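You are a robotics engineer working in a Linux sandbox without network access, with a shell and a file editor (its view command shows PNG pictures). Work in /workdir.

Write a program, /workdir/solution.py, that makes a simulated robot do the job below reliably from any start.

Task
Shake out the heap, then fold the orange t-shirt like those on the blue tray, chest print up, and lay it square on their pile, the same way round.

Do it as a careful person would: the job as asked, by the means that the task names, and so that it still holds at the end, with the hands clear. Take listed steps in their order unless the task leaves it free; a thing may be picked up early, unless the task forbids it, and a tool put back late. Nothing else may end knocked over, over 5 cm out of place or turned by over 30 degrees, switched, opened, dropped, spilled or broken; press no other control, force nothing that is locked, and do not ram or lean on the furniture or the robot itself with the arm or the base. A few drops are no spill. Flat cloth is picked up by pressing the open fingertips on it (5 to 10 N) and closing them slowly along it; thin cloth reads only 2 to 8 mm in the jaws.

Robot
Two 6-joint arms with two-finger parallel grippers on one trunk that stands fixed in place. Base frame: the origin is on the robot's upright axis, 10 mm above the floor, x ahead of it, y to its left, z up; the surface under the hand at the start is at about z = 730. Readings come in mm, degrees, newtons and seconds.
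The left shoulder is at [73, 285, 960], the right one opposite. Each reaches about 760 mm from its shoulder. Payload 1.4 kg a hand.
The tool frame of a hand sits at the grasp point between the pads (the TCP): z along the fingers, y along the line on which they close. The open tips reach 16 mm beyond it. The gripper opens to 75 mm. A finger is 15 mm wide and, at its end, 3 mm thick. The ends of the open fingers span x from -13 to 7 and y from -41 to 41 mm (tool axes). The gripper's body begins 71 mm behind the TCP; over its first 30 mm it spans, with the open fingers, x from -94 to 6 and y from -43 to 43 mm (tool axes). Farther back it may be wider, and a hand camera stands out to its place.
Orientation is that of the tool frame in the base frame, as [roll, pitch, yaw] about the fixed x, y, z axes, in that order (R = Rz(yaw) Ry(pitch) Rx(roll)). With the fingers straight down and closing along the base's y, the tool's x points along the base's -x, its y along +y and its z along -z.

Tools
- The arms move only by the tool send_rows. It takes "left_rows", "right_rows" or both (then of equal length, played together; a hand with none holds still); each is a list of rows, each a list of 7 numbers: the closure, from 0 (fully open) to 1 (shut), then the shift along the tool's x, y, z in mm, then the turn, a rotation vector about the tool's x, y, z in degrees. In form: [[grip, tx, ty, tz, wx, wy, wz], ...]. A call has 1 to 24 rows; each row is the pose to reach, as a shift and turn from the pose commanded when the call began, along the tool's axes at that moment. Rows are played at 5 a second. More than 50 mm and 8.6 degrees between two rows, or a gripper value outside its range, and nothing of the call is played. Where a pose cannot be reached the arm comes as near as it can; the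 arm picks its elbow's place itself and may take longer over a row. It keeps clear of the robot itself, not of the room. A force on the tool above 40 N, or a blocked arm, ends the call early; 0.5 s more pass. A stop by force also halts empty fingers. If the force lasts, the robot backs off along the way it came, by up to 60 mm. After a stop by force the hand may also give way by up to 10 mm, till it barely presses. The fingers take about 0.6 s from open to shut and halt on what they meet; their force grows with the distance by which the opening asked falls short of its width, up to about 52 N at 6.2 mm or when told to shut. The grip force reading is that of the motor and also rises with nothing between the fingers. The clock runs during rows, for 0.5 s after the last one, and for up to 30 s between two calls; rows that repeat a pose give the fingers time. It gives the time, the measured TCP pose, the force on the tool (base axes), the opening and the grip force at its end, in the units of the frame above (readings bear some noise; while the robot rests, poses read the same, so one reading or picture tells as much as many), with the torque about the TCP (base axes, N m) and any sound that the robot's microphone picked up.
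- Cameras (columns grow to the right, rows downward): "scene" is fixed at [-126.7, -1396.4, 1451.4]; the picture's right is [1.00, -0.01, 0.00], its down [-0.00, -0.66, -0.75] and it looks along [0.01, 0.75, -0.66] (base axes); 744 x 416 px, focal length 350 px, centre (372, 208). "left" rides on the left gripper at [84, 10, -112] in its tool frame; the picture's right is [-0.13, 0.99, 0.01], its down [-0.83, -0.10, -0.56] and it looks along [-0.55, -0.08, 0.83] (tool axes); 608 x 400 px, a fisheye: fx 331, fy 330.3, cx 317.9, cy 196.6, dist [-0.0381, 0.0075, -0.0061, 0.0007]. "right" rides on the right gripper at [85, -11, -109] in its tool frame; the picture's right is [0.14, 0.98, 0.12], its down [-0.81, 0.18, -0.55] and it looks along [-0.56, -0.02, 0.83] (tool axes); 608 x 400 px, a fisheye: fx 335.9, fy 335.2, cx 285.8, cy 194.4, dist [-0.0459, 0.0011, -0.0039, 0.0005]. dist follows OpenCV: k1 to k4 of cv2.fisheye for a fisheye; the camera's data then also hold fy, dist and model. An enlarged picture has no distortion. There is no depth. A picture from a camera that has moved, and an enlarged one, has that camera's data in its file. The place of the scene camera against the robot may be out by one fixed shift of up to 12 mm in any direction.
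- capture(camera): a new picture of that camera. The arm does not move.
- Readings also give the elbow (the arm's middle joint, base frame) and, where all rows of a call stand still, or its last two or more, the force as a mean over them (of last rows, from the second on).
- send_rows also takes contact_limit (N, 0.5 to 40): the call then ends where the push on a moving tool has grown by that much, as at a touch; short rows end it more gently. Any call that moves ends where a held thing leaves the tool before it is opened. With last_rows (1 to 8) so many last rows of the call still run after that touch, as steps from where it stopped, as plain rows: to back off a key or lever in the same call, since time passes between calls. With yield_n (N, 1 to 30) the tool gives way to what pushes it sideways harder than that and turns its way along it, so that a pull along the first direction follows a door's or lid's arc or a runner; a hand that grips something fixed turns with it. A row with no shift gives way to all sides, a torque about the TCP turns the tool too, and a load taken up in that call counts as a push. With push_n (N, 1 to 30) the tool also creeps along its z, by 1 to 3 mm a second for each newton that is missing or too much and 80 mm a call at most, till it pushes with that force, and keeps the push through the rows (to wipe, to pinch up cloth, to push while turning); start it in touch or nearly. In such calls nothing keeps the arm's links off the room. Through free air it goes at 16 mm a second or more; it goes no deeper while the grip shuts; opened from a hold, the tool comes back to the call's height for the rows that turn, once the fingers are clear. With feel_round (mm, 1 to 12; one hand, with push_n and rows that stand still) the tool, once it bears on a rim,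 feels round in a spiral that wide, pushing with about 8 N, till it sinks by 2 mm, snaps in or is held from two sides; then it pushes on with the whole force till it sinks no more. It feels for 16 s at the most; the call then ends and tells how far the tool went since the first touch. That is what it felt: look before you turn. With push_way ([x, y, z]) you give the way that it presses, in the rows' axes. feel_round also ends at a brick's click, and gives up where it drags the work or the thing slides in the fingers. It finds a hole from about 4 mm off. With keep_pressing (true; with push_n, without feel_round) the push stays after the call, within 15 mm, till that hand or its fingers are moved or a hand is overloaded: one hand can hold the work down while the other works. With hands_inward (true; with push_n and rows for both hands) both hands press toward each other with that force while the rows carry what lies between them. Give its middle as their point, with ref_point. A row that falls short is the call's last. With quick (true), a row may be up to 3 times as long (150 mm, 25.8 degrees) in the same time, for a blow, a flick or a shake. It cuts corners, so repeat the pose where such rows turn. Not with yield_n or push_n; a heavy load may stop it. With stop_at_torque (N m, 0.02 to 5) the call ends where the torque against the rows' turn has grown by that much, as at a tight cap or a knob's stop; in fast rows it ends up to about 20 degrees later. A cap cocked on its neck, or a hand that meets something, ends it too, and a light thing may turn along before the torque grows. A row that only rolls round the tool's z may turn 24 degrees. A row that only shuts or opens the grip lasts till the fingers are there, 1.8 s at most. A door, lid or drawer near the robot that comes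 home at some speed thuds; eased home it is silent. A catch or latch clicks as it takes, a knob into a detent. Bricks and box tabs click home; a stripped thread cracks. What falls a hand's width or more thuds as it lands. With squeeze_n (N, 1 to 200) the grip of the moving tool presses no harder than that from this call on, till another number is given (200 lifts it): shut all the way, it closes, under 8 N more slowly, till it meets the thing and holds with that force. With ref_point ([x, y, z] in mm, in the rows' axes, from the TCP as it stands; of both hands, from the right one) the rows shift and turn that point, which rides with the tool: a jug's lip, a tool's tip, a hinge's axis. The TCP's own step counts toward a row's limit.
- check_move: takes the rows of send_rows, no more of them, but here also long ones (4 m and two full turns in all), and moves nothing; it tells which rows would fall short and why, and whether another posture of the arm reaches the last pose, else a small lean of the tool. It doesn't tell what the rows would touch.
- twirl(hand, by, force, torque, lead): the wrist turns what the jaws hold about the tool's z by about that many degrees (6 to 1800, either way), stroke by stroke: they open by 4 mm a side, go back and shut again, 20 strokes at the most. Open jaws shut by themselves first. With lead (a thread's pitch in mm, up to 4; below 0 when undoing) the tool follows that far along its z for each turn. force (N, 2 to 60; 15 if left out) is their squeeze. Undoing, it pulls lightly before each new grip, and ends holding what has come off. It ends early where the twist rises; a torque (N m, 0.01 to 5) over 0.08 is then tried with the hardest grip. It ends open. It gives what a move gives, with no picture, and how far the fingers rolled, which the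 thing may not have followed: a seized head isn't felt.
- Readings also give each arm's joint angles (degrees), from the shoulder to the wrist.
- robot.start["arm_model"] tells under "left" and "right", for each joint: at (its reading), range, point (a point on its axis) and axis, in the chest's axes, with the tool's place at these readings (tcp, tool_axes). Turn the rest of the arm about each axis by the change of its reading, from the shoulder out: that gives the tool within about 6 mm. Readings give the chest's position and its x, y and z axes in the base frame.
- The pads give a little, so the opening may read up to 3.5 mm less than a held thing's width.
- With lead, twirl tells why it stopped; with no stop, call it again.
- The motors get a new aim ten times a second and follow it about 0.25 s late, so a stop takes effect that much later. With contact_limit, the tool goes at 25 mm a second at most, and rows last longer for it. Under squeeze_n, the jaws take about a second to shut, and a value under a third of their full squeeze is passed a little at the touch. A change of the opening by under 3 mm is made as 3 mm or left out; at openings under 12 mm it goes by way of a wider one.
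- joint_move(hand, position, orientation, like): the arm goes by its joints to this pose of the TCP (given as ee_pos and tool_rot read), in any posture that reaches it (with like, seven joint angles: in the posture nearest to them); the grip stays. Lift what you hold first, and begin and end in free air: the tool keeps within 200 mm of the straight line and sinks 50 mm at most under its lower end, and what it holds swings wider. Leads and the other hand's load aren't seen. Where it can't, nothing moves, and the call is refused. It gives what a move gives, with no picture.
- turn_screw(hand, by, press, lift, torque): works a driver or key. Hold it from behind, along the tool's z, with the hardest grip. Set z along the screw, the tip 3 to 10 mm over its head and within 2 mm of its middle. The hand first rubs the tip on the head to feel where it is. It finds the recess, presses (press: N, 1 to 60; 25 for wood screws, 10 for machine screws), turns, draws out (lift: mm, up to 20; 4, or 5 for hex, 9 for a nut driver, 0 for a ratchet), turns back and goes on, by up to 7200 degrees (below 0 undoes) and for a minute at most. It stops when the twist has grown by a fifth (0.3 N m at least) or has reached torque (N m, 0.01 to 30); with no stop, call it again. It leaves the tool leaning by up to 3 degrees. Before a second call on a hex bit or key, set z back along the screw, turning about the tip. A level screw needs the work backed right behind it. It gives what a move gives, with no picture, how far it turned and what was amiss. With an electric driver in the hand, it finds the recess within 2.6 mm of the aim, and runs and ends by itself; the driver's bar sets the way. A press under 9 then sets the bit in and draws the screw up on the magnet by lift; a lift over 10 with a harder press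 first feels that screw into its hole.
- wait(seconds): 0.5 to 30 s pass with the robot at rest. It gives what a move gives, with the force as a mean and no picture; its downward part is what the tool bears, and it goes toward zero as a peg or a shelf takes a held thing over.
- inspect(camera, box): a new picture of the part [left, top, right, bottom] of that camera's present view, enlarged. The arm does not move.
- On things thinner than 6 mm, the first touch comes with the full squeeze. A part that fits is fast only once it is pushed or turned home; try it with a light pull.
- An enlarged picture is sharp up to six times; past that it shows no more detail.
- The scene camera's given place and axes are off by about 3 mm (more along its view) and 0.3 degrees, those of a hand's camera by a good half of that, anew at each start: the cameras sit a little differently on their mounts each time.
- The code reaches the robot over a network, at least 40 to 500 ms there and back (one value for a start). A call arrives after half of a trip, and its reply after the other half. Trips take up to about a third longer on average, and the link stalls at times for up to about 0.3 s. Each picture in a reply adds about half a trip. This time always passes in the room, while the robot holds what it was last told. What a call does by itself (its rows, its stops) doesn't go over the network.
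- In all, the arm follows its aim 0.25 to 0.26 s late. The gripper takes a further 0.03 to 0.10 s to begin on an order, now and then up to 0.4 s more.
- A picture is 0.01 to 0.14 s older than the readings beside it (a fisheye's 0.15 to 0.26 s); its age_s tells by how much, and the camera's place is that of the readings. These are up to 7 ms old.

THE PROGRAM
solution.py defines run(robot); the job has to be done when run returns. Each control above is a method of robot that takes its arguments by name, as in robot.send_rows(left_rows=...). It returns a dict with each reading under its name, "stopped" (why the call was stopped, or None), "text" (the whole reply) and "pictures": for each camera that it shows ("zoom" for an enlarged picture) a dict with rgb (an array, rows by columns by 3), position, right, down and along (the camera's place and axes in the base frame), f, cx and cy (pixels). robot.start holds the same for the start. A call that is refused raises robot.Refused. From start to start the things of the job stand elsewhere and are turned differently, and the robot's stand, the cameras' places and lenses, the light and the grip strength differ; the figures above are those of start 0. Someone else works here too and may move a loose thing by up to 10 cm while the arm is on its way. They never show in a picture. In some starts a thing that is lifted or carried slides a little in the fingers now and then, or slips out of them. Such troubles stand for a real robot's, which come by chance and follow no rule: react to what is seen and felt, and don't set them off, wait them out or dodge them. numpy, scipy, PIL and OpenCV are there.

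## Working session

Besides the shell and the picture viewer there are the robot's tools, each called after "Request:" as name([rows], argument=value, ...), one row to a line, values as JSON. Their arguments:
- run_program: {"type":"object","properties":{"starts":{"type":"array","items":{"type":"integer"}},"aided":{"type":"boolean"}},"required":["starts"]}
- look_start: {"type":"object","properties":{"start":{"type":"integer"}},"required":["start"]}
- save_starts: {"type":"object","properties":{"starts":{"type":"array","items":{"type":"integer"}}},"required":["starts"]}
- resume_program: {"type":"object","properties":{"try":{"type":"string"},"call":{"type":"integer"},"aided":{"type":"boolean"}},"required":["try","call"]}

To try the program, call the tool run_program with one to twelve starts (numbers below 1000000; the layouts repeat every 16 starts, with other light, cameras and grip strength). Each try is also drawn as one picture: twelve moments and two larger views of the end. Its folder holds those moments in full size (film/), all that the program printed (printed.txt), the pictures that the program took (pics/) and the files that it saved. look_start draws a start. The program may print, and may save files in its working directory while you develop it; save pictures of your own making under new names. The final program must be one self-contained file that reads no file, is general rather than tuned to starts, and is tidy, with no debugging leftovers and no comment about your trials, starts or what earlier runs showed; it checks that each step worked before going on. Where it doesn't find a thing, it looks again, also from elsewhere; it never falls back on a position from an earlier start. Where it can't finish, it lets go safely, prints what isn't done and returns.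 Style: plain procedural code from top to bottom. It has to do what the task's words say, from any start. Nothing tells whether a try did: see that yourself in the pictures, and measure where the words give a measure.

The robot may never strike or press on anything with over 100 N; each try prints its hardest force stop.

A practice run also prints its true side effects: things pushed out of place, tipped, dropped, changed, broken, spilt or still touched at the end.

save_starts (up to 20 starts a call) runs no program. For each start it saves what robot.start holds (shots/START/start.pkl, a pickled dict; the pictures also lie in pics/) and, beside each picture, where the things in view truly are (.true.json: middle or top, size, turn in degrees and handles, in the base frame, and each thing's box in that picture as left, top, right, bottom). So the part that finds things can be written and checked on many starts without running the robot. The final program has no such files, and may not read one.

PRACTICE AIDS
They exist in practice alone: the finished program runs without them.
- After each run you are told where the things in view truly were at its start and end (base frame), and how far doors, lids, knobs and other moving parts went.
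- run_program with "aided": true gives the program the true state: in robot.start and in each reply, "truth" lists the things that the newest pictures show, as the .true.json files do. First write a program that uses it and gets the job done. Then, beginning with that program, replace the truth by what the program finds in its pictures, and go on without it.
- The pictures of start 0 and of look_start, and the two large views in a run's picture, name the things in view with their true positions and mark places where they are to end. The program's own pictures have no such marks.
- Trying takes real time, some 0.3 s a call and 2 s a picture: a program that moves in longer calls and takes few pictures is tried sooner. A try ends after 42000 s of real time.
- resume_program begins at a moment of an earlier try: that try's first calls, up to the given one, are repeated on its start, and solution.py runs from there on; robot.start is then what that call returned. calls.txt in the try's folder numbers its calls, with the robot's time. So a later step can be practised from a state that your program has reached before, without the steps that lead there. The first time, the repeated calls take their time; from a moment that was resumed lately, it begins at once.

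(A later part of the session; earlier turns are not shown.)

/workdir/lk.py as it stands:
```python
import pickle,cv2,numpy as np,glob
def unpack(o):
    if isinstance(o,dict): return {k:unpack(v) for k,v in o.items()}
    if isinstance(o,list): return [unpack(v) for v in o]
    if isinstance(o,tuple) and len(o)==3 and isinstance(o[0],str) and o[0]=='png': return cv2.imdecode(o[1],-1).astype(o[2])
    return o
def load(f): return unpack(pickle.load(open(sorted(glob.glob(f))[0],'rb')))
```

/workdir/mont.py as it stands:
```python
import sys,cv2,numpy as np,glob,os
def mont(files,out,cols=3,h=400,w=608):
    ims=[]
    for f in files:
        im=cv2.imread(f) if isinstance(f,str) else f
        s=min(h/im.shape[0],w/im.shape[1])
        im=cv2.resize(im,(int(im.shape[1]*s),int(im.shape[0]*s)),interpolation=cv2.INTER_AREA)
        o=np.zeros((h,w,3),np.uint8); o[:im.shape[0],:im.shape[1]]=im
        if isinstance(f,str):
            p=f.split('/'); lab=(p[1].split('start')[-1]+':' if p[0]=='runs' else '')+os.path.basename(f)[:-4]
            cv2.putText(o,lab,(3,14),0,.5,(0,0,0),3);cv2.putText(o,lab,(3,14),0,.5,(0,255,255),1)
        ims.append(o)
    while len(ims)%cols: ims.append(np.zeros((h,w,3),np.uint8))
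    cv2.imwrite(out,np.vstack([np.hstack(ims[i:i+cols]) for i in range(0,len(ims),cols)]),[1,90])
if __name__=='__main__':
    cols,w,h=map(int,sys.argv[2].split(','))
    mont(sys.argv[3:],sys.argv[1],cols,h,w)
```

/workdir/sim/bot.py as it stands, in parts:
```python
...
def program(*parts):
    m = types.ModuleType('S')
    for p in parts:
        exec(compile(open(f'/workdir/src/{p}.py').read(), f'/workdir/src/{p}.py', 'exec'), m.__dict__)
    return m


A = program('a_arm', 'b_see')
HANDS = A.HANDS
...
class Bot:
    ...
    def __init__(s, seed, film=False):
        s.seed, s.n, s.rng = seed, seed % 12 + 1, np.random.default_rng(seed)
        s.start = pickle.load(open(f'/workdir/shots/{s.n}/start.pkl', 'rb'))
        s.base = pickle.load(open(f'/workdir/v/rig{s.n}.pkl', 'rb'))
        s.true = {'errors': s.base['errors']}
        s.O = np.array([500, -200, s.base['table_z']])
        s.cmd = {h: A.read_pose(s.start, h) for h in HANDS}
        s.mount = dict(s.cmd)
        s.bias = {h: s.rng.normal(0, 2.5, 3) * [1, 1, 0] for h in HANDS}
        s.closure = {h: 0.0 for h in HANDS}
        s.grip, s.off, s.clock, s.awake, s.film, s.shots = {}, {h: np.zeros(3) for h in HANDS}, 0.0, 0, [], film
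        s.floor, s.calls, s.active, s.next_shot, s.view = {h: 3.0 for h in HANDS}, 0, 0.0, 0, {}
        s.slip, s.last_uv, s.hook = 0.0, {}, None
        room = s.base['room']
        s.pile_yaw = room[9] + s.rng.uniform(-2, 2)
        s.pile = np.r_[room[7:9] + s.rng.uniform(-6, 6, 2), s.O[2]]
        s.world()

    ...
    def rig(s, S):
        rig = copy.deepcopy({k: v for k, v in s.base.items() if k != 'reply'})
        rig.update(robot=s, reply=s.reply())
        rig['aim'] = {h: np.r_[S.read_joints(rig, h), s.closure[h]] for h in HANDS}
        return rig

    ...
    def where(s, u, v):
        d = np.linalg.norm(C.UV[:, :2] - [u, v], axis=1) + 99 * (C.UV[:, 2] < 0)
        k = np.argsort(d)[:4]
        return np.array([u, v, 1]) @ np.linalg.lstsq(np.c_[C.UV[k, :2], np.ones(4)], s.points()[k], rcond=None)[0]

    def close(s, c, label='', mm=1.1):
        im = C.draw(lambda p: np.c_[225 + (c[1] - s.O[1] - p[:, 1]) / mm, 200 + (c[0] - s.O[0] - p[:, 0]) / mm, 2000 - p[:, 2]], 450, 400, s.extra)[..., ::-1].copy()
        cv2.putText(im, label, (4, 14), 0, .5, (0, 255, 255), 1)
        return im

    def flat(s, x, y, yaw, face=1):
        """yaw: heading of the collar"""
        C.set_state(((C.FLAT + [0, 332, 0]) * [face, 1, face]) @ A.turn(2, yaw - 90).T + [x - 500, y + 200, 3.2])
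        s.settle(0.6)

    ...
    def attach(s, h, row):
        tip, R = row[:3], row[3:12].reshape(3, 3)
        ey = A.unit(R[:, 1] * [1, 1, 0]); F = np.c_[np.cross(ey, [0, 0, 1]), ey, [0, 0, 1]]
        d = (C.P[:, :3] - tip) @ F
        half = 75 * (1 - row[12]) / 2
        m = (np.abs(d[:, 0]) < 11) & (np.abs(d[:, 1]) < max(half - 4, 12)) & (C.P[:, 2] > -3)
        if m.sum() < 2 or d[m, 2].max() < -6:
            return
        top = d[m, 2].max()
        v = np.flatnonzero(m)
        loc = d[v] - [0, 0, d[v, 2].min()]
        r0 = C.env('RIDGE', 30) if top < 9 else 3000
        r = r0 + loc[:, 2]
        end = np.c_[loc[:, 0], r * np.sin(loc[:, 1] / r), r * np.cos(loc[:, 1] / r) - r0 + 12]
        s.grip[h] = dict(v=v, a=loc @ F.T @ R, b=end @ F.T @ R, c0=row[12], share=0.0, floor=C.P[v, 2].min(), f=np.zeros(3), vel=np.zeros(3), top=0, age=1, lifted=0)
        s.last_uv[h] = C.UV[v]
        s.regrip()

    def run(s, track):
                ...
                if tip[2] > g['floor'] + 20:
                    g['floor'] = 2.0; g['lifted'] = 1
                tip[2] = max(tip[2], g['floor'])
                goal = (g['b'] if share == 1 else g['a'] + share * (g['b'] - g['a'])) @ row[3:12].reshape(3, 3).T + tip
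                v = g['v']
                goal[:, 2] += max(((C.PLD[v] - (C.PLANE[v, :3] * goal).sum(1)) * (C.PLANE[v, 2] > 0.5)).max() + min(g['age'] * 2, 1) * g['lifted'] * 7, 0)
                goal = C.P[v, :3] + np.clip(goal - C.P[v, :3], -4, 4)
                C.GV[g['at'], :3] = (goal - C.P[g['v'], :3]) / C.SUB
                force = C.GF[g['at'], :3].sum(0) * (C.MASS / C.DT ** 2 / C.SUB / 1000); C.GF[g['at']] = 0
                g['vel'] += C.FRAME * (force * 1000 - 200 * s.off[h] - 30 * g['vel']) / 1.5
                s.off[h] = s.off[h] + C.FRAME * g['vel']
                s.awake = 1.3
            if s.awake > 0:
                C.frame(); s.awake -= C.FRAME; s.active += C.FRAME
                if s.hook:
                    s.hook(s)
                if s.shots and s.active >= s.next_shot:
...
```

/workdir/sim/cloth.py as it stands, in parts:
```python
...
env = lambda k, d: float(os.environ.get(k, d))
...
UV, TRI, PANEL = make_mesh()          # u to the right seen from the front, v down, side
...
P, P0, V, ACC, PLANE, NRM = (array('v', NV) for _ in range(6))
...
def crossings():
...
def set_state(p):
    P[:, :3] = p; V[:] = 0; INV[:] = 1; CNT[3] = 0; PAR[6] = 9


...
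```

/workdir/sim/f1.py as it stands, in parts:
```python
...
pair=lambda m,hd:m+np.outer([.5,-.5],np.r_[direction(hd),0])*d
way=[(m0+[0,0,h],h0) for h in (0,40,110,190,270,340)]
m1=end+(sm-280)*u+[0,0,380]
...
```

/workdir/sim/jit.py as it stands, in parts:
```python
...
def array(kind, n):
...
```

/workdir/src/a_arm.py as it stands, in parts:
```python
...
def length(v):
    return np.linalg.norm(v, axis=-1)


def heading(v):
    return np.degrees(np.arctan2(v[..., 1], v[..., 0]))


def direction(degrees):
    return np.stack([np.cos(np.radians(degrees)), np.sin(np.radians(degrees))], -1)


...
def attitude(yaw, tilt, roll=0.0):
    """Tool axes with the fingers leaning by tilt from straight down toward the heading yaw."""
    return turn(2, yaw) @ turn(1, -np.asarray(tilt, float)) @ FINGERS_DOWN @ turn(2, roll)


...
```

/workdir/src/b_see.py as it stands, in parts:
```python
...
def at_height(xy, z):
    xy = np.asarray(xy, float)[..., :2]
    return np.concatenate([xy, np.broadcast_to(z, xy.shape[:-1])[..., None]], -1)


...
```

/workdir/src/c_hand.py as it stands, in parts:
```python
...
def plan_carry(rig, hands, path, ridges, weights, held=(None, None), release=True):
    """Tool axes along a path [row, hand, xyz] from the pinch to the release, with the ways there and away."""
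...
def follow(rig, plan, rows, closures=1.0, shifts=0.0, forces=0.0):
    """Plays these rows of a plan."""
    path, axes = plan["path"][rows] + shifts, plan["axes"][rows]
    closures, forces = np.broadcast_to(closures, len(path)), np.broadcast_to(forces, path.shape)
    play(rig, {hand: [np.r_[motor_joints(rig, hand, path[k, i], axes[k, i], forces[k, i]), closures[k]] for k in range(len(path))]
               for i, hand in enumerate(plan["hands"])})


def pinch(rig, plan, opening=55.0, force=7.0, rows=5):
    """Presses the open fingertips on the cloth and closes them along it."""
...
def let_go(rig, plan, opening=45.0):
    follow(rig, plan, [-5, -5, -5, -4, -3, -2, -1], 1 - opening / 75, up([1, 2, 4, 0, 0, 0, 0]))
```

View /workdir/v/m.jpg

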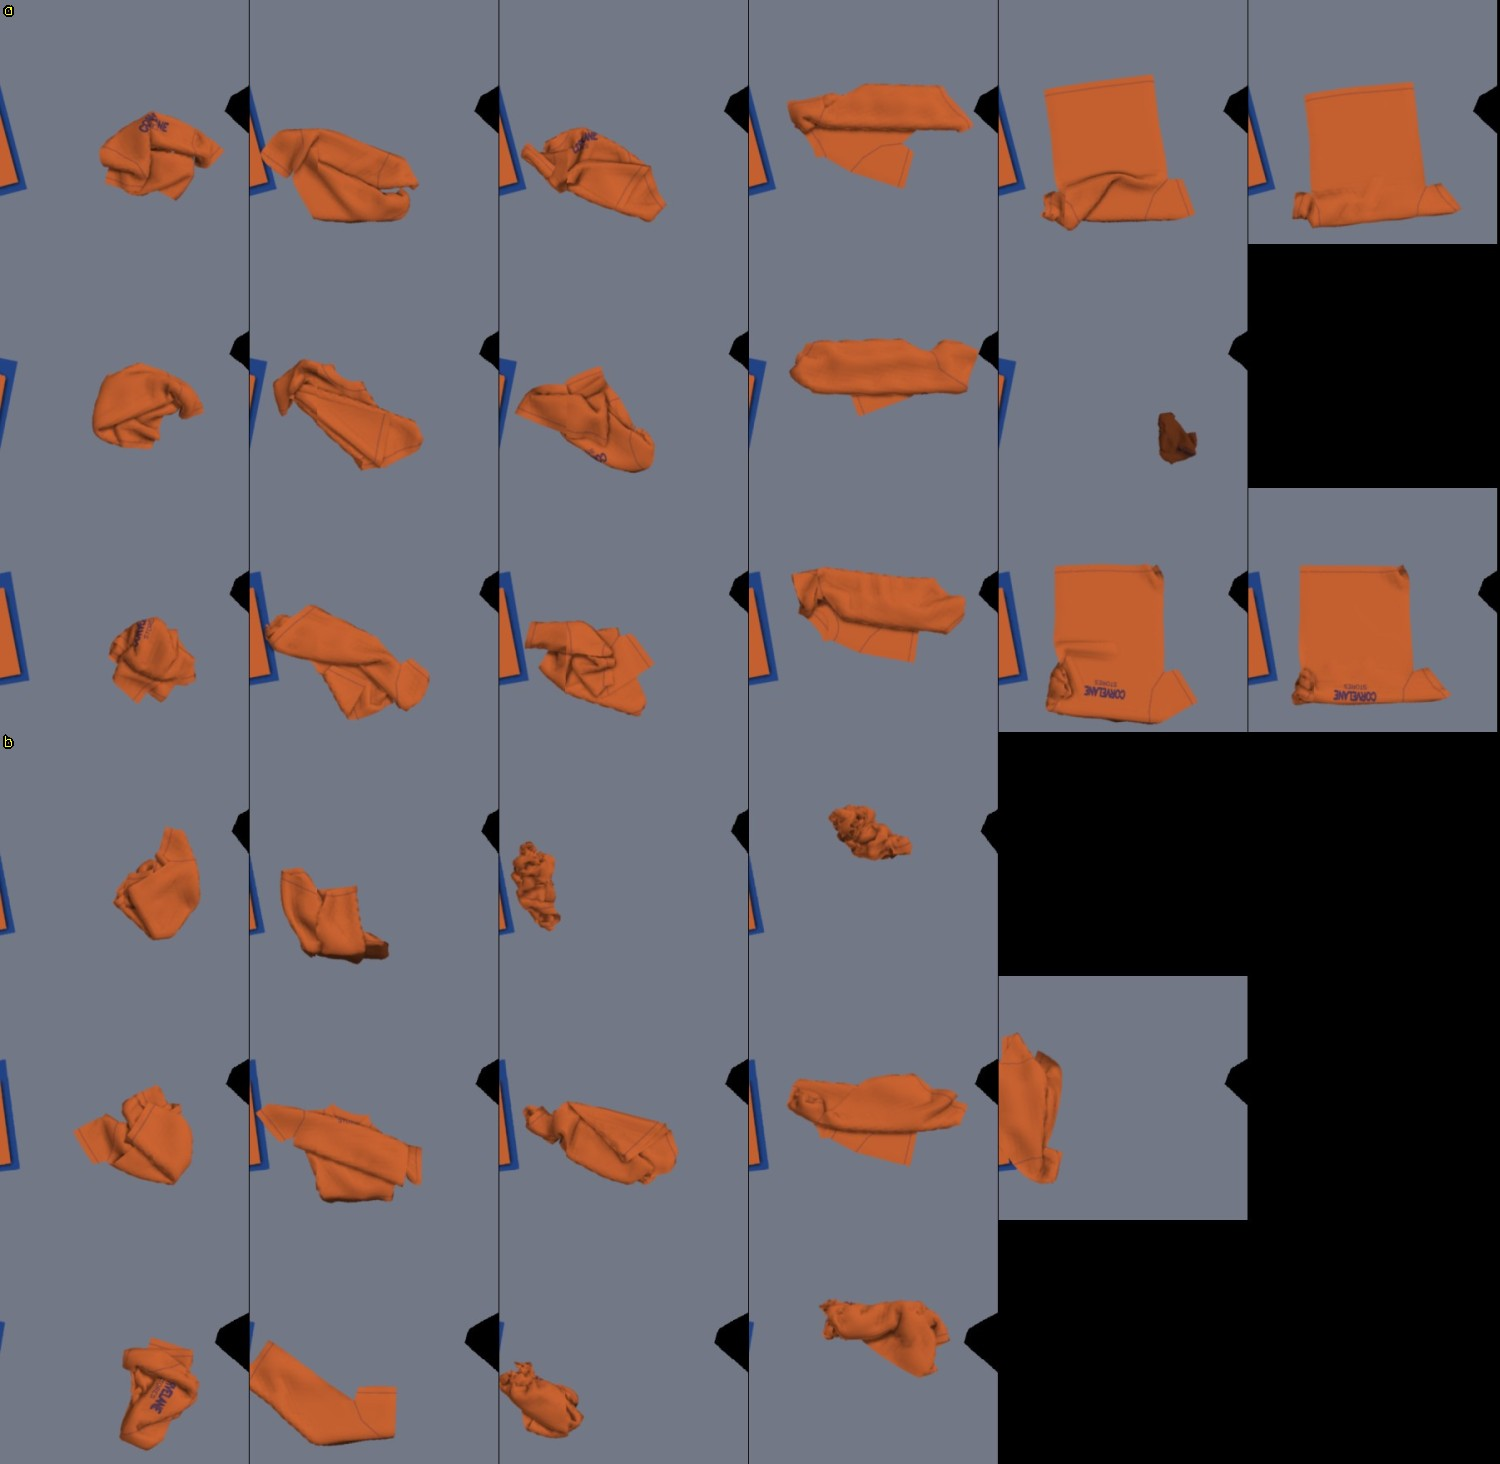

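```bash
cd /workdir/sim && sed -i 's/^way=\[(m0+\[0,0,h\],h0) for h in (0,40,110,190,270,340)\]/way=[(m0+[x,x,h],h0-a) for x,h,a in ((0,0,0),(0,40,0),(0,110,0),(5,190,5),(15,270,15),(30,340,25))];h0-=25;m0=m0+[30,30,0]/' f1.py; export OMP_NUM_THREADS=1; rm ../v/m.jpg; (python3 f1.py /tmp/a.jpg 0 > /tmp/a.log &  python3 f1.py /tmp/b.jpg 1; wait) |tail -1; tail -1 /tmp/a.log; cd ..; python3 -c "
import cv2,numpy as np
cv2.imwrite('v/m.jpg',np.vstack([cv2.imread('/tmp/'+f+'.jpg') for f in ('a','b','af')]))"
```

```text
[40. 32. 38. 16. 18. 35. 37. 39. 46. 43. 28. 39. 39. 31. 24. 19. 15. 12. 11. 12. 15. 17. 21. 28. 39. 15. 27. 44. 38. 12. 14. 26. 34. 44.] [-35.   5.]
[43. 40. 34. 13.  5. 23. 39. 44. 45. 42. 33. 42. 47. 45. 33. 22. 17. 15. 12. 12. 13. 14. 13. 12. 27. 13. 26. 47. 44. 16. 28. 34. 37. 22.] [-45.  10.]
```

View /workdir/v/m.jpg

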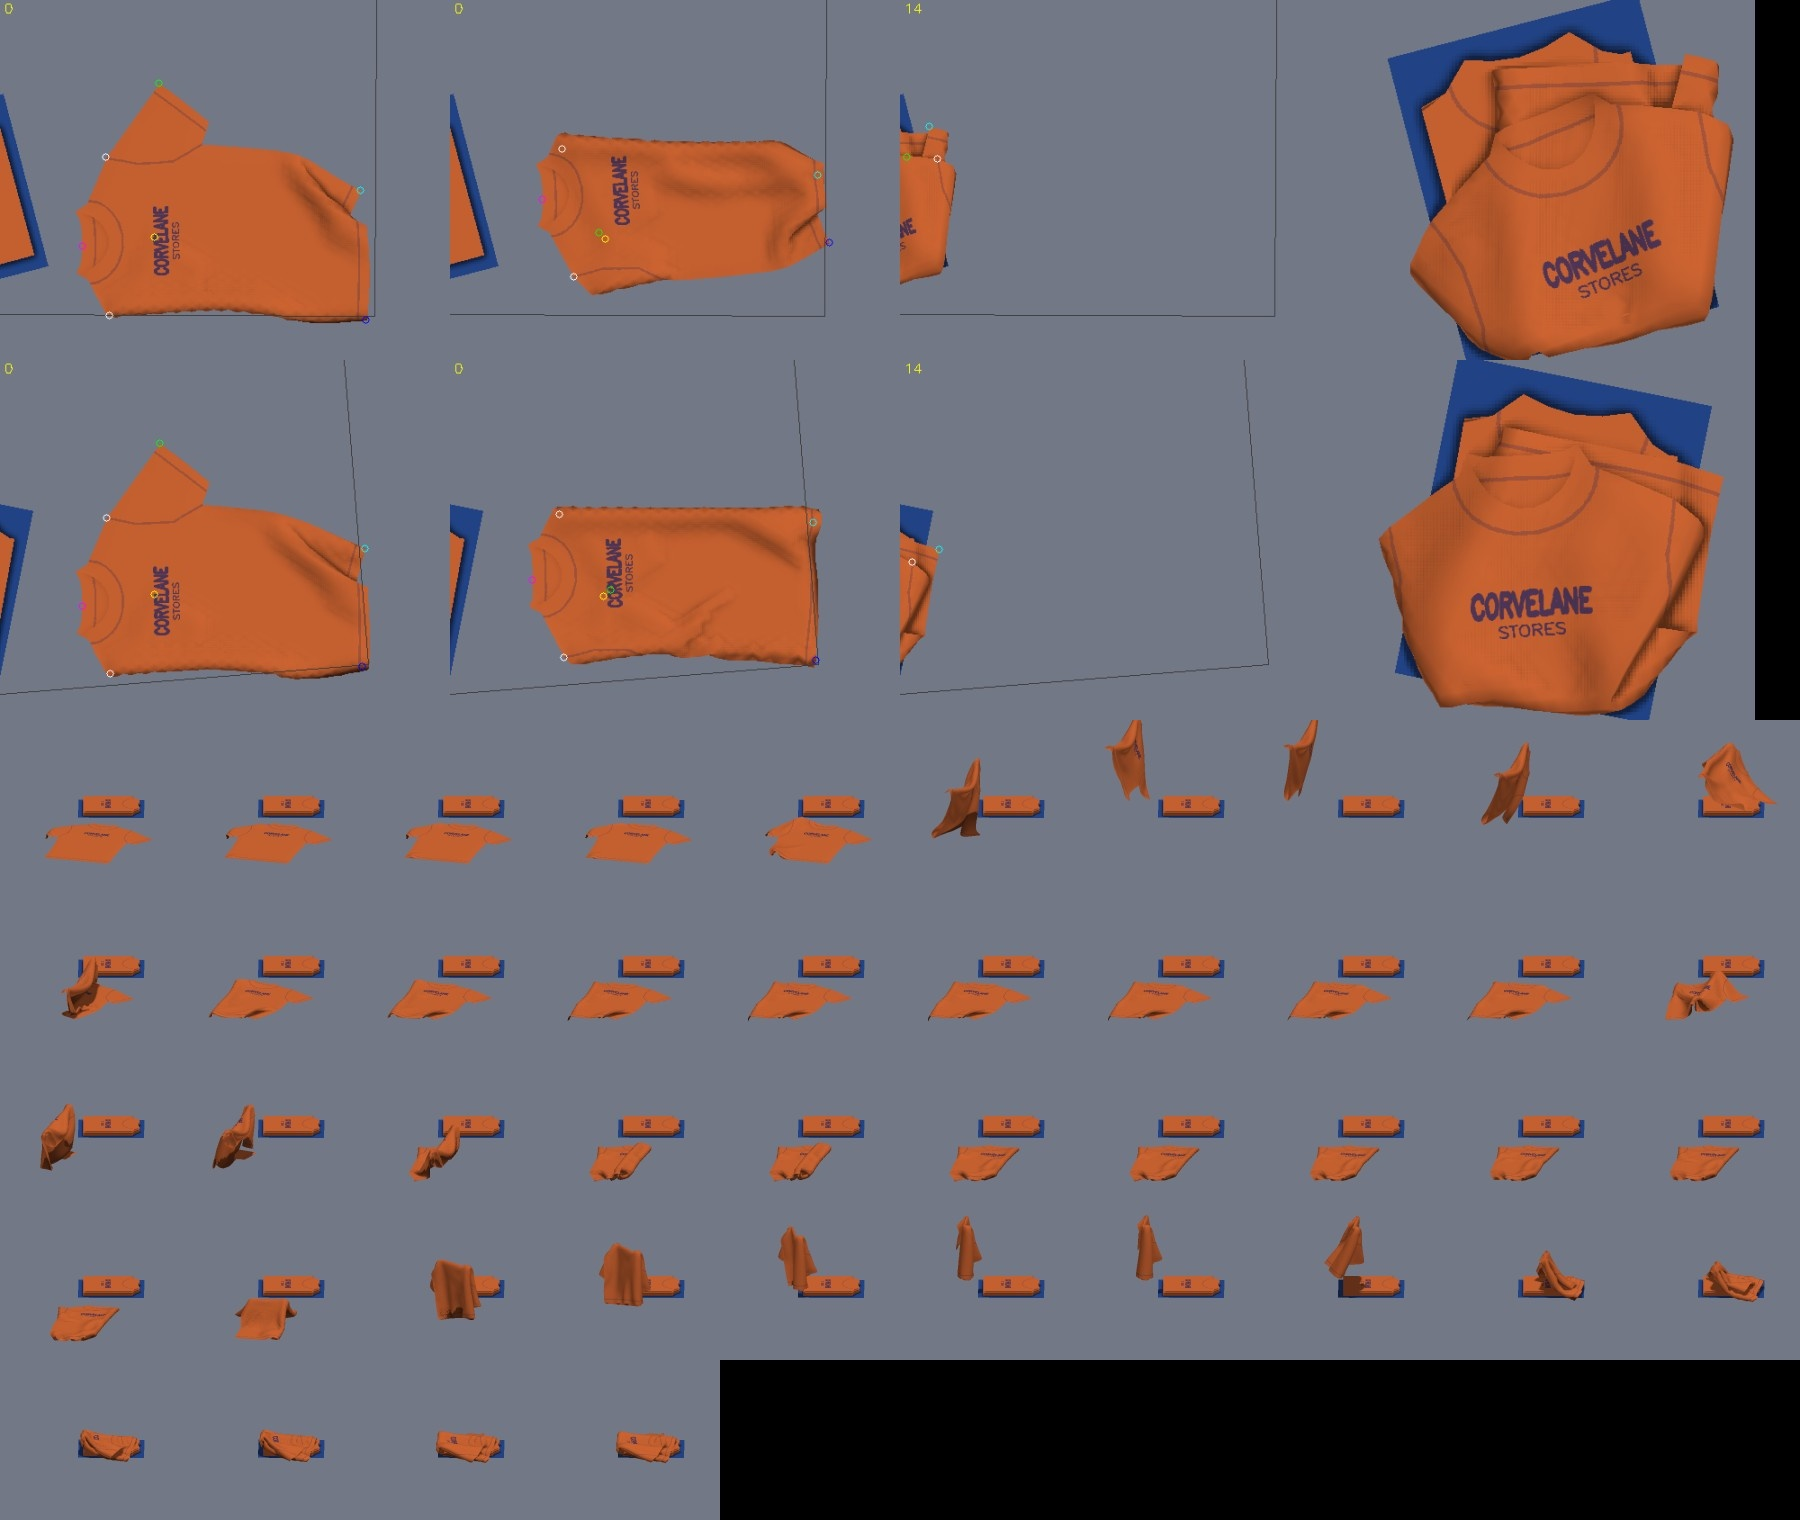

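```bash
cd /workdir && export OMP_NUM_THREADS=1 && python3 - <<'E'
from lk import *
from mont import mont
ims=[]
for f in ('0/k06*','0/k09*','1/k06*'):
    k=load('runs/006_start'+f)
    ims+=[cv2.resize(k['pics'][0]['rgb'][0:200,330:634,::-1],None,fx=2,fy=2,interpolation=cv2.INTER_CUBIC)]+[p['rgb'][...,::-1] for p in k['pics'][1:]]
mont(ims,'v/m.jpg',3,340,517)
E
```

```text
(no output)
```

View /workdir/v/m.jpg

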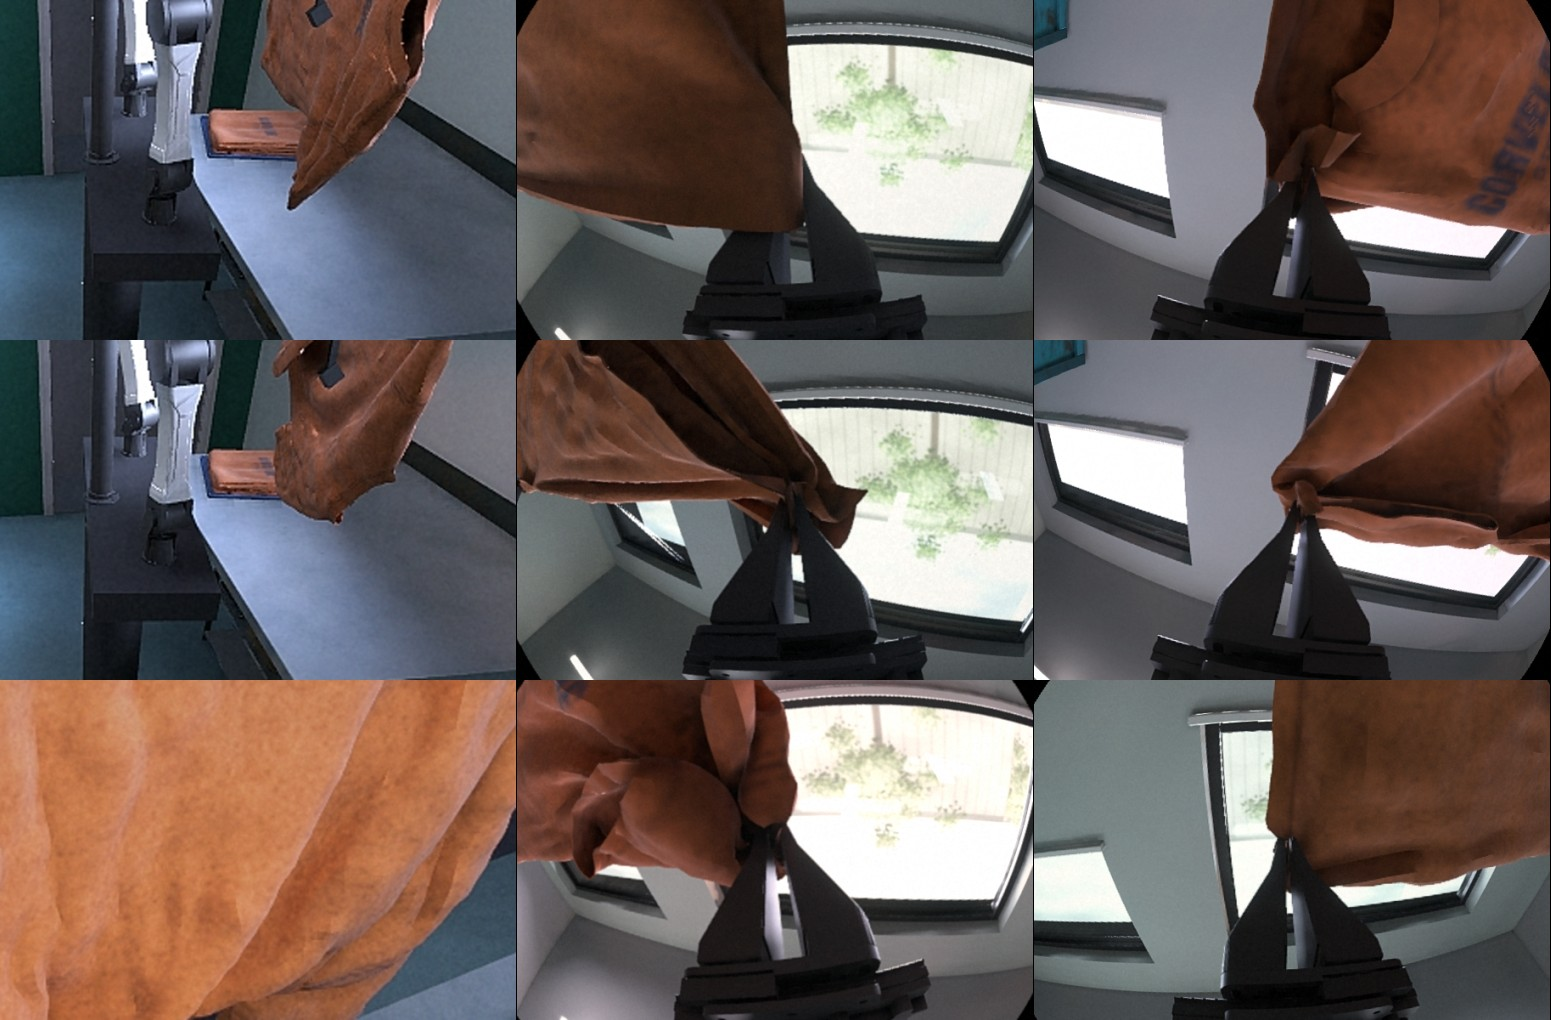

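```bash
cd /workdir/sim && grep -h "send_rows" ../runs/006_start1/log.txt | sed -n '/^\[8[0-9]/p' | cut -c1-170; python3 - <<'E'
s=open('bot.py').read()
a=s.index("        m = (np.abs(d[:, 0]) < 11)");b=s.index("        s.last_uv[h]")
s=s[:a]+'''        ok = C.P[:, 2] > -3
        m = (np.abs(d[:, 0]) < 15) & (np.abs(d[:, 1]) < 9) & ok
        if m.sum() < 2:
            m = (np.abs(d[:, 0]) < 12) & (np.abs(d[:, 1]) < half) & ok
        if m.sum() < 2 or d[m, 2].max() < -8:
            return
        if s.single:
            side = C.UV[np.flatnonzero(m)[np.argmax(d[m, 2])], 2]
            ok &= C.UV[:, 2] * side >= 0
            m &= ok
        v = np.flatnonzero(m)
        loc = d[v] - [0, 0, d[v, 2].min()]
        sk = np.flatnonzero((np.abs(d[:, 0]) < 18) & (np.abs(d[:, 1]) < half + 14) & ok & ~m)
        s.grip[h] = dict(v=v, a=loc @ F.T @ R, b=(loc + [0, 0, half * 0.7]) @ F.T @ R, c0=row[12], floor=C.P[v, 2].min(), vel=np.zeros(3), top=0, age=1, lifted=0,
                         sk=sk, gap=np.minimum(4 + np.maximum(d[sk, 2] - d[v, 2].min(), 0), 16), half=half)
'''+s[b:]
s=s.replace("""                force = C.GF""","""                ey = row[4:12:3]; sk = g['sk']
                y = (C.P[sk, :3] + 0.006 * (C.V[sk, :3] - C.V[v[0], :3]) - tip) @ ey
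                C.V[sk, :3] -= np.outer(np.sign(y) * np.clip((np.abs(y) - g['gap'] - (1 - share) * (g['half'] + 12)) * 60, 0, 400), ey)
                force = C.GF""")
s=s.replace("s.slip, s.last_uv, s.hook = 0.0, {}, None","s.slip, s.last_uv, s.hook, s.single = 0.0, {}, None, C.env('SINGLE', 0)")
open('bot.py','w').write(s)
E
cat > f2.py <<'E'
import time,sys
from bot import *
from mont import mont
S=program('a_arm','b_see','c_hand')
globals().update({k:v for k,v in S.__dict__.items() if k[0]!='_'})
np.set_printoptions(precision=0,suppress=True,linewidth=200)
b=Bot(1,film=0.6);rig=b.rig(S);z=rig['table_z']+3
b.view=dict(az=-75,el=20,mm=2.4,at=(0,100,220))
b.flat(600,-215,90);ims=[]
def op(way,ridge,shot=None):
    path=np.array(way);w=np.r_[3,np.full(len(path)-2,.3),3]
    plan=plan_carry(rig,HANDS,path,ridge,w)
    if plan['room'].min()<3:print(plan['room'])
    pinch(rig,plan,opening=40)
    if shot: follow(rig,plan,slice(5,shot+4));ims.append(C.side(az=heading(path[shot-1,0]-path[shot-1,1])-90-20,el=5,mm=1.2,at=C.P[:,:3].mean(0)))
    follow(rig,plan,slice(shot+4 if shot else 5,-4));let_go(rig,plan,35)
def line(u): return at_height(np.array([b.where(u,66),b.where(u,645)]),z)
sp=line(-132)
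at=lambda x,h:np.c_[[x,x],sp[:,1]+np.array([1,-1])*min(h/6,8),[z+h]*2]
x0=sp[0,0]
op([at(*p) for p in [(x0,0),(x0+10,50),(x0+30,120),(x0+50,190),(x0+60,240),(x0+60,250),(x0+60,250),(x0+40,235),(480,200),(440,160),(400,120),(365,85),(335,55),(305,30),(280,12)]],90)
ims.append(b.close((480,-215),mm=1.6))
sp=line(132);x0=sp[0,0]-264
op([sp]+[at(x0+r*np.cos(np.radians(a)),r*np.sin(np.radians(a))) for a,r in [(10,258),(25,250),(40,245),(55,240),(70,240),(80,240),(82,240),(80,240),(70,235),(58,230),(46,230),(34,235),(22,240),(12,250),(3,262)]],90)
ims.append(b.close((480,-215),mm=1.6))
strip=C.P[:,:3].copy()
pair=lambda m,hd:m+np.outer([.5,-.5],np.r_[direction(hd),0])*d
for inset in (110,75):
    C.set_state(strip)
    sp=at_height(np.array([b.where(-inset,340),b.where(inset,340)]),z);d=length(sp[0]-sp[1]);h0=heading(sp[0]-sp[1])%360;m0=sp.mean(0)
    way=[(m0+[x,x,h],h0-a) for x,h,a in ((0,0,0),(0,40,0),(0,110,0),(5,190,5),(15,270,15),(30,340,25))];m1=np.array([640,-30,z+370])
    for t in np.linspace(0,1,9)[1:]:
        t=t*t*(3-2*t);way.append(((m0+[30,30,400])*(1-t)+m1*t,h0-25+t*(115-h0)))
    way+=[(np.array([x,-30,z+h]),90) for x,h in ((640,370),(640,340),(620,300),(570,250),(520,200),(470,150),(420,105),(370,60),(330,30),(300,12))]
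    op([pair(*w) for w in way],np.array([w[1] for w in way])[:,None],15)
    ims.append(b.close((470,-30)))
sp=at_height(np.array([b.where(-105,65),b.where(105,65)]),z);d=length(sp[0]-sp[1]);m0=sp.mean(0)
op([pair(m0+[x,0,h],90) for x,h in ((0,0),(-10,40),(-60,110),(-130,180),(-200,250),(-260,310),(-270,350),(-270,350),(-270,350),(-270,300),(-250,255),(-200,200),(-150,150),(-100,100),(-50,55),(0,15))],90,9)
ims.append(b.close((470,-30),str(C.crossings())))
mont(ims,sys.argv[1],8,200,225)
E
cat > cat.py <<'E'
import cv2,numpy as np,sys
cv2.imwrite('/workdir/v/m.jpg',np.vstack([cv2.imread('/tmp/'+f+'.jpg') for f in sys.argv[1:]]),[1,90])
E
export OMP_NUM_THREADS=1; rm ../v/m.jpg /tmp/?.jpg; (BEND=12 python3 f2.py /tmp/a.jpg &  python3 f2.py /tmp/b.jpg; wait;BEND=23 python3 f2.py /tmp/c.jpg & SQUASH=0.002 python3 f2.py /tmp/d.jpg; wait); python3 cat.py a b c d
```

```text
[80.5 +3.2 w78/642] send_rows n13 Q  l: [505.3  58.  760.8] F[-4.2  1.5  7.4] g6.5/18.9 r: [ 406.1 -348.5  759.1] F[-1.6  0.3 10.1] g2.9/7.2
[82.7 +2.2 w46/688] send_rows n7 Q  l: [ 322.7    0.8 1372.6] F[-1.9  1.8 -7.2] g4.8/53.0 r: [ 317.5 -428.5 1366.1] F[ 0.7  1.9 -5.4] g2.7/7.0
[83.7 +1.0 w18/706] send_rows n2 Q  l: [ 315.3   46.8 1371.8] F[ 0.2 -2.6  4.2] g4.8/53.3 r: [ 317.3 -472.6 1364.6] F[ 0.7  2.1 -2.4] g2.7/6.9
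[84.7 +1.0 w20/726] send_rows n2 Q  l: [ 312.8   75.7 1364.1] F[ 0.1 -3.9  2.2] g4.8/53.7 r: [ 317.  -504.7 1366.1] F[-0.8  4.6 -3. ] g3.1/8.9
[89.1 +4.4 w58/791] send_rows n16 Q  l: [627.5  54.3 799.4] F[-5.   0.7  0.9] g4.6/53.0 r: [ 621.3 -491.2  777.7] F[-0.5  0.6  0.9] g2.9/7.3
[-11. -16. -18. -23. -28. -28. -23. -12.   6.  29.  36.  42.  47.  49.  48.  45.  45.  46.  43.  41.  47.  58.  58.  54.  44.  34.  28.  25.  28.  31.  36.  40.]
out of reach: arms meet, row 4
[-10. -14. -17. -23. -29. -27. -22. -17.   6.  32.  32.  39.  46.  48.  46.  45.  45.  46.  43.  41.  47.  58.  58.  54.  44.  34.  28.  25.  28.  31.  36.  41.]
out of reach: arms meet, row 3
[ -5.  -9. -11. -18. -26. -27. -22. -11.   7.  30.  32.  41.  47.  49.  47.  45.  45.  46.  43.  41.  47.  58.  58.  54.  44.  34.  28.  25.  28.  31.  36.  40.]
out of reach: arms meet, row 3
[ -7. -13. -17. -22. -26. -25. -20.  -7.  12.  35.  36.  41.  46.  45.  46.  45.  45.  45.  43.  41.  47.  58.  58.  54.  44.  34.  28.  25.  28.  31.  36.  41.]
out of reach: arms meet, row 4Traceback (most recent call last):
  File "/workdir/sim/f2.py", line 35, in <module>
    op([pair(*w) for w in way],np.array([w[1] for w in way])[:,None],15)
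    ~~^^^^^^^^^^^^^^^^^^^^^^^^^^^^^^^^^^^^^^^^^^^^^^^^^^^^^^^^^^^^^^^^^^
  File "/workdir/sim/f2.py", line 14, in op
    pinch(rig,plan,opening=40)
    ~~~~~^^^^^^^^^^^^^^^^^^^^^
  File "/workdir/src/c_hand.py", line 84, in pinch
    go(rig, goals)
    ~~^^^^^^^^^^^^
  File "/workdir/src/a_arm.py", line 210, in go
    play(rig, {hand: plan + plan[-1:] * rest for hand, plan in plans.items()})
    ~~~~^^^^^^^^^^^^^^^^^^^^^^^^^^^^^^^^^^^^^^^^^^^^^^^^^^^^^^^^^^^^^^^^^^^^^^
  File "/workdir/src/a_arm.py", line 197, in play
    raise Trouble(f"a move ended early ({rig['reply']['stopped'] or 'it fell short'})")
S.Trouble: a move ended early (it fell short)
Traceback (most recent call last):
  File "/workdir/sim/f2.py", line 35, in <module>
    op([pair(*w) for w in way],np.array([w[1] for w in way])[:,None],15)
    ~~^^^^^^^^^^^^^^^^^^^^^^^^^^^^^^^^^^^^^^^^^^^^^^^^^^^^^^^^^^^^^^^^^^
  File "/workdir/sim/f2.py", line 14, in op
    pinch(rig,plan,opening=40)
    ~~~~~^^^^^^^^^^^^^^^^^^^^^
  File "/workdir/src/c_hand.py", line 87, in pinch
    follow(rig, plan, [1, 2, 3] + [4] * (rows + 5), closures, forces=up(-pushes))
    ~~~~~~^^^^^^^^^^^^^^^^^^^^^^^^^^^^^^^^^^^^^^^^^^^^^^^^^^^^^^^^^^^^^^^^^^^^^^^
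  File "/workdir/src/c_hand.py", line 74, in follow
    play(rig, {hand: [np.r_[motor_joints(rig, hand, path[k, i], axes[k, i], forces[k, i]), closures[k]] for k in range(len(path))]
    ~~~~^^^^^^^^^^^^^^^^^^^^^^^^^^^^^^^^^^^^^^^^^^^^^^^^^^^^^^^^^^^^^^^^^^^^^^^^^^^^^^^^^^^^^^^^^^^^^^^^^^^^^^^^^^^^^^^^^^^^^^^^^^
  File "/workdir/src/a_arm.py", line 197, in play
    raise Trouble(f"a move ended early ({rig['reply']['stopped'] or 'it fell short'})")
S.Trouble: a move ended early (it fell short)
Traceback (most recent call last):
  File "/workdir/sim/f2.py", line 35, in <module>
    op([pair(*w) for w in way],np.array([w[1] for w in way])[:,None],15)
    ~~^^^^^^^^^^^^^^^^^^^^^^^^^^^^^^^^^^^^^^^^^^^^^^^^^^^^^^^^^^^^^^^^^^
  File "/workdir/sim/f2.py", line 14, in op
    pinch(rig,plan,opening=40)
    ~~~~~^^^^^^^^^^^^^^^^^^^^^
  File "/workdir/src/c_hand.py", line 87, in pinch
    follow(rig, plan, [1, 2, 3] + [4] * (rows + 5), closures, forces=up(-pushes))
    ~~~~~~^^^^^^^^^^^^^^^^^^^^^^^^^^^^^^^^^^^^^^^^^^^^^^^^^^^^^^^^^^^^^^^^^^^^^^^
  File "/workdir/src/c_hand.py", line 74, in follow
    play(rig, {hand: [np.r_[motor_joints(rig, hand, path[k, i], axes[k, i], forces[k, i]), closures[k]] for k in range(len(path))]
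    ~~~~^^^^^^^^^^^^^^^^^^^^^^^^^^^^^^^^^^^^^^^^^^^^^^^^^^^^^^^^^^^^^^^^^^^^^^^^^^^^^^^^^^^^^^^^^^^^^^^^^^^^^^^^^^^^^^^^^^^^^^^^^^
  File "/workdir/src/a_arm.py", line 197, in play
    raise Trouble(f"a move ended early ({rig['reply']['stopped'] or 'it fell short'})")
S.Trouble: a move ended early (it fell short)
Traceback (most recent call last):
  File "/workdir/sim/f2.py", line 35, in <module>
    op([pair(*w) for w in way],np.array([w[1] for w in way])[:,None],15)
    ~~^^^^^^^^^^^^^^^^^^^^^^^^^^^^^^^^^^^^^^^^^^^^^^^^^^^^^^^^^^^^^^^^^^
  File "/workdir/sim/f2.py", line 14, in op
    pinch(rig,plan,opening=40)
    ~~~~~^^^^^^^^^^^^^^^^^^^^^
  File "/workdir/src/c_hand.py", line 84, in pinch
    go(rig, goals)
    ~~^^^^^^^^^^^^
  File "/workdir/src/a_arm.py", line 210, in go
    play(rig, {hand: plan + plan[-1:] * rest for hand, plan in plans.items()})
    ~~~~^^^^^^^^^^^^^^^^^^^^^^^^^^^^^^^^^^^^^^^^^^^^^^^^^^^^^^^^^^^^^^^^^^^^^^
  File "/workdir/src/a_arm.py", line 197, in play
    raise Trouble(f"a move ended early ({rig['reply']['stopped'] or 'it fell short'})")
S.Trouble: a move ended early (it fell short)
[ WARN:0@0.009] global loadsave.cpp:275 findDecoder imread_('/tmp/a.jpg'): can't open/read file: check file path/integrity
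[ WARN:0@0.009] global loadsave.cpp:275 findDecoder imread_('/tmp/b.jpg'): can't open/read file: check file path/integrity
[ WARN:0@0.009] global loadsave.cpp:275 findDecoder imread_('/tmp/c.jpg'): can't open/read file: check file path/integrity
[ WARN:0@0.009] global loadsave.cpp:275 findDecoder imread_('/tmp/d.jpg'): can't open/read file: check file path/integrity
Traceback (most recent call last):
  File "/workdir/sim/cat.py", line 2, in <module>
    cv2.imwrite('/workdir/v/m.jpg',np.vstack([cv2.imread('/tmp/'+f+'.jpg') for f in sys.argv[1:]]),[1,90])
    ~~~~~~~~~~~^^^^^^^^^^^^^^^^^^^^^^^^^^^^^^^^^^^^^^^^^^^^^^^^^^^^^^^^^^^^^^^^^^^^^^^^^^^^^^^^^^^^^^^^^^^
cv2.error: OpenCV(4.12.0) :-1: error: (-5:Bad argument) in function 'imwrite'
> Overload resolution failed:
>  - img data type = object is not supported
>  - Expected Ptr<cv::UMat> for argument 'img'
```

View /workdir/v/m.jpg

```text
The path /workdir/v/m.jpg does not exist. Please provide a valid path.
```

```bash
cd /workdir/sim && cat >> bot.py <<'E'


def short_errors(kind, e, tb):
    import traceback
    print('ERR', repr(e)[:300], [f'{os.path.basename(f.filename)}:{f.lineno}' for f in traceback.extract_tb(tb)][-5:])


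sys.excepthook = short_errors


def free(b, path, ridge, pinch=True, release=True, opening=40):
    """hands without arms; path [row, 2, 3] with heights over the table"""
    from scipy.signal import lfilter, bilinear
    path = np.array(path, float) + [0, 0, 3] - b.O * [1, 1, 0]
    ridge = np.broadcast_to(ridge, path.shape[:2])
    idx = [0] * 5 * pinch + list(range(len(path))) + [-1] * 2 * release
    c = np.ones(len(idx))
    if pinch:
        c[:4] = np.linspace(1 - opening / 75, 1, 4)
    if release:
        c[-1] = 0.4
    keys = np.concatenate([path[idx], A.attitude(ridge[idx], 0).reshape(-1, 2, 9), np.repeat(c[:, None, None], 2, 1)], 2).transpose(1, 0, 2)
    times = np.arange(len(idx)) * 0.2
    t = np.arange(0, times[-1] + 0.8, C.FRAME)
    track = np.array([[np.interp(t - 0.1, times, c - c[0]) for c in k.T] for k in keys])
    b.run((lfilter(*bilinear([225], [1, 24, 225], 1 / C.FRAME), track) + keys[:, 0, :, None]).transpose(2, 0, 1))
E
python3 - <<'E'
s=open('f2.py').read()
a=s.index("    path=np.array(way)");e=s.index("def line")
s=s[:a]+'''    path=np.array(way)-[0,0,z];ridge=np.broadcast_to(ridge,path.shape[:2])
    if not shot:return free(b,path,ridge)
    free(b,path[:shot],ridge[:shot],release=False);ims.append(C.side(az=heading(path[shot-1,0]-path[shot-1,1])-90-20,el=5,mm=1.2,at=C.P[:,:3].mean(0)))
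    free(b,path[shot-1:],ridge[shot-1:],pinch=False)
'''+s[e:]
open('f2.py','w').write(s)
E
export OMP_NUM_THREADS=1; (BEND=12 python3 f2.py /tmp/a.jpg &  python3 f2.py /tmp/b.jpg; wait;BEND=23 python3 f2.py /tmp/c.jpg & SQUASH=0.002 python3 f2.py /tmp/d.jpg; wait); python3 cat.py a b c d
```

```text
(no output)
```

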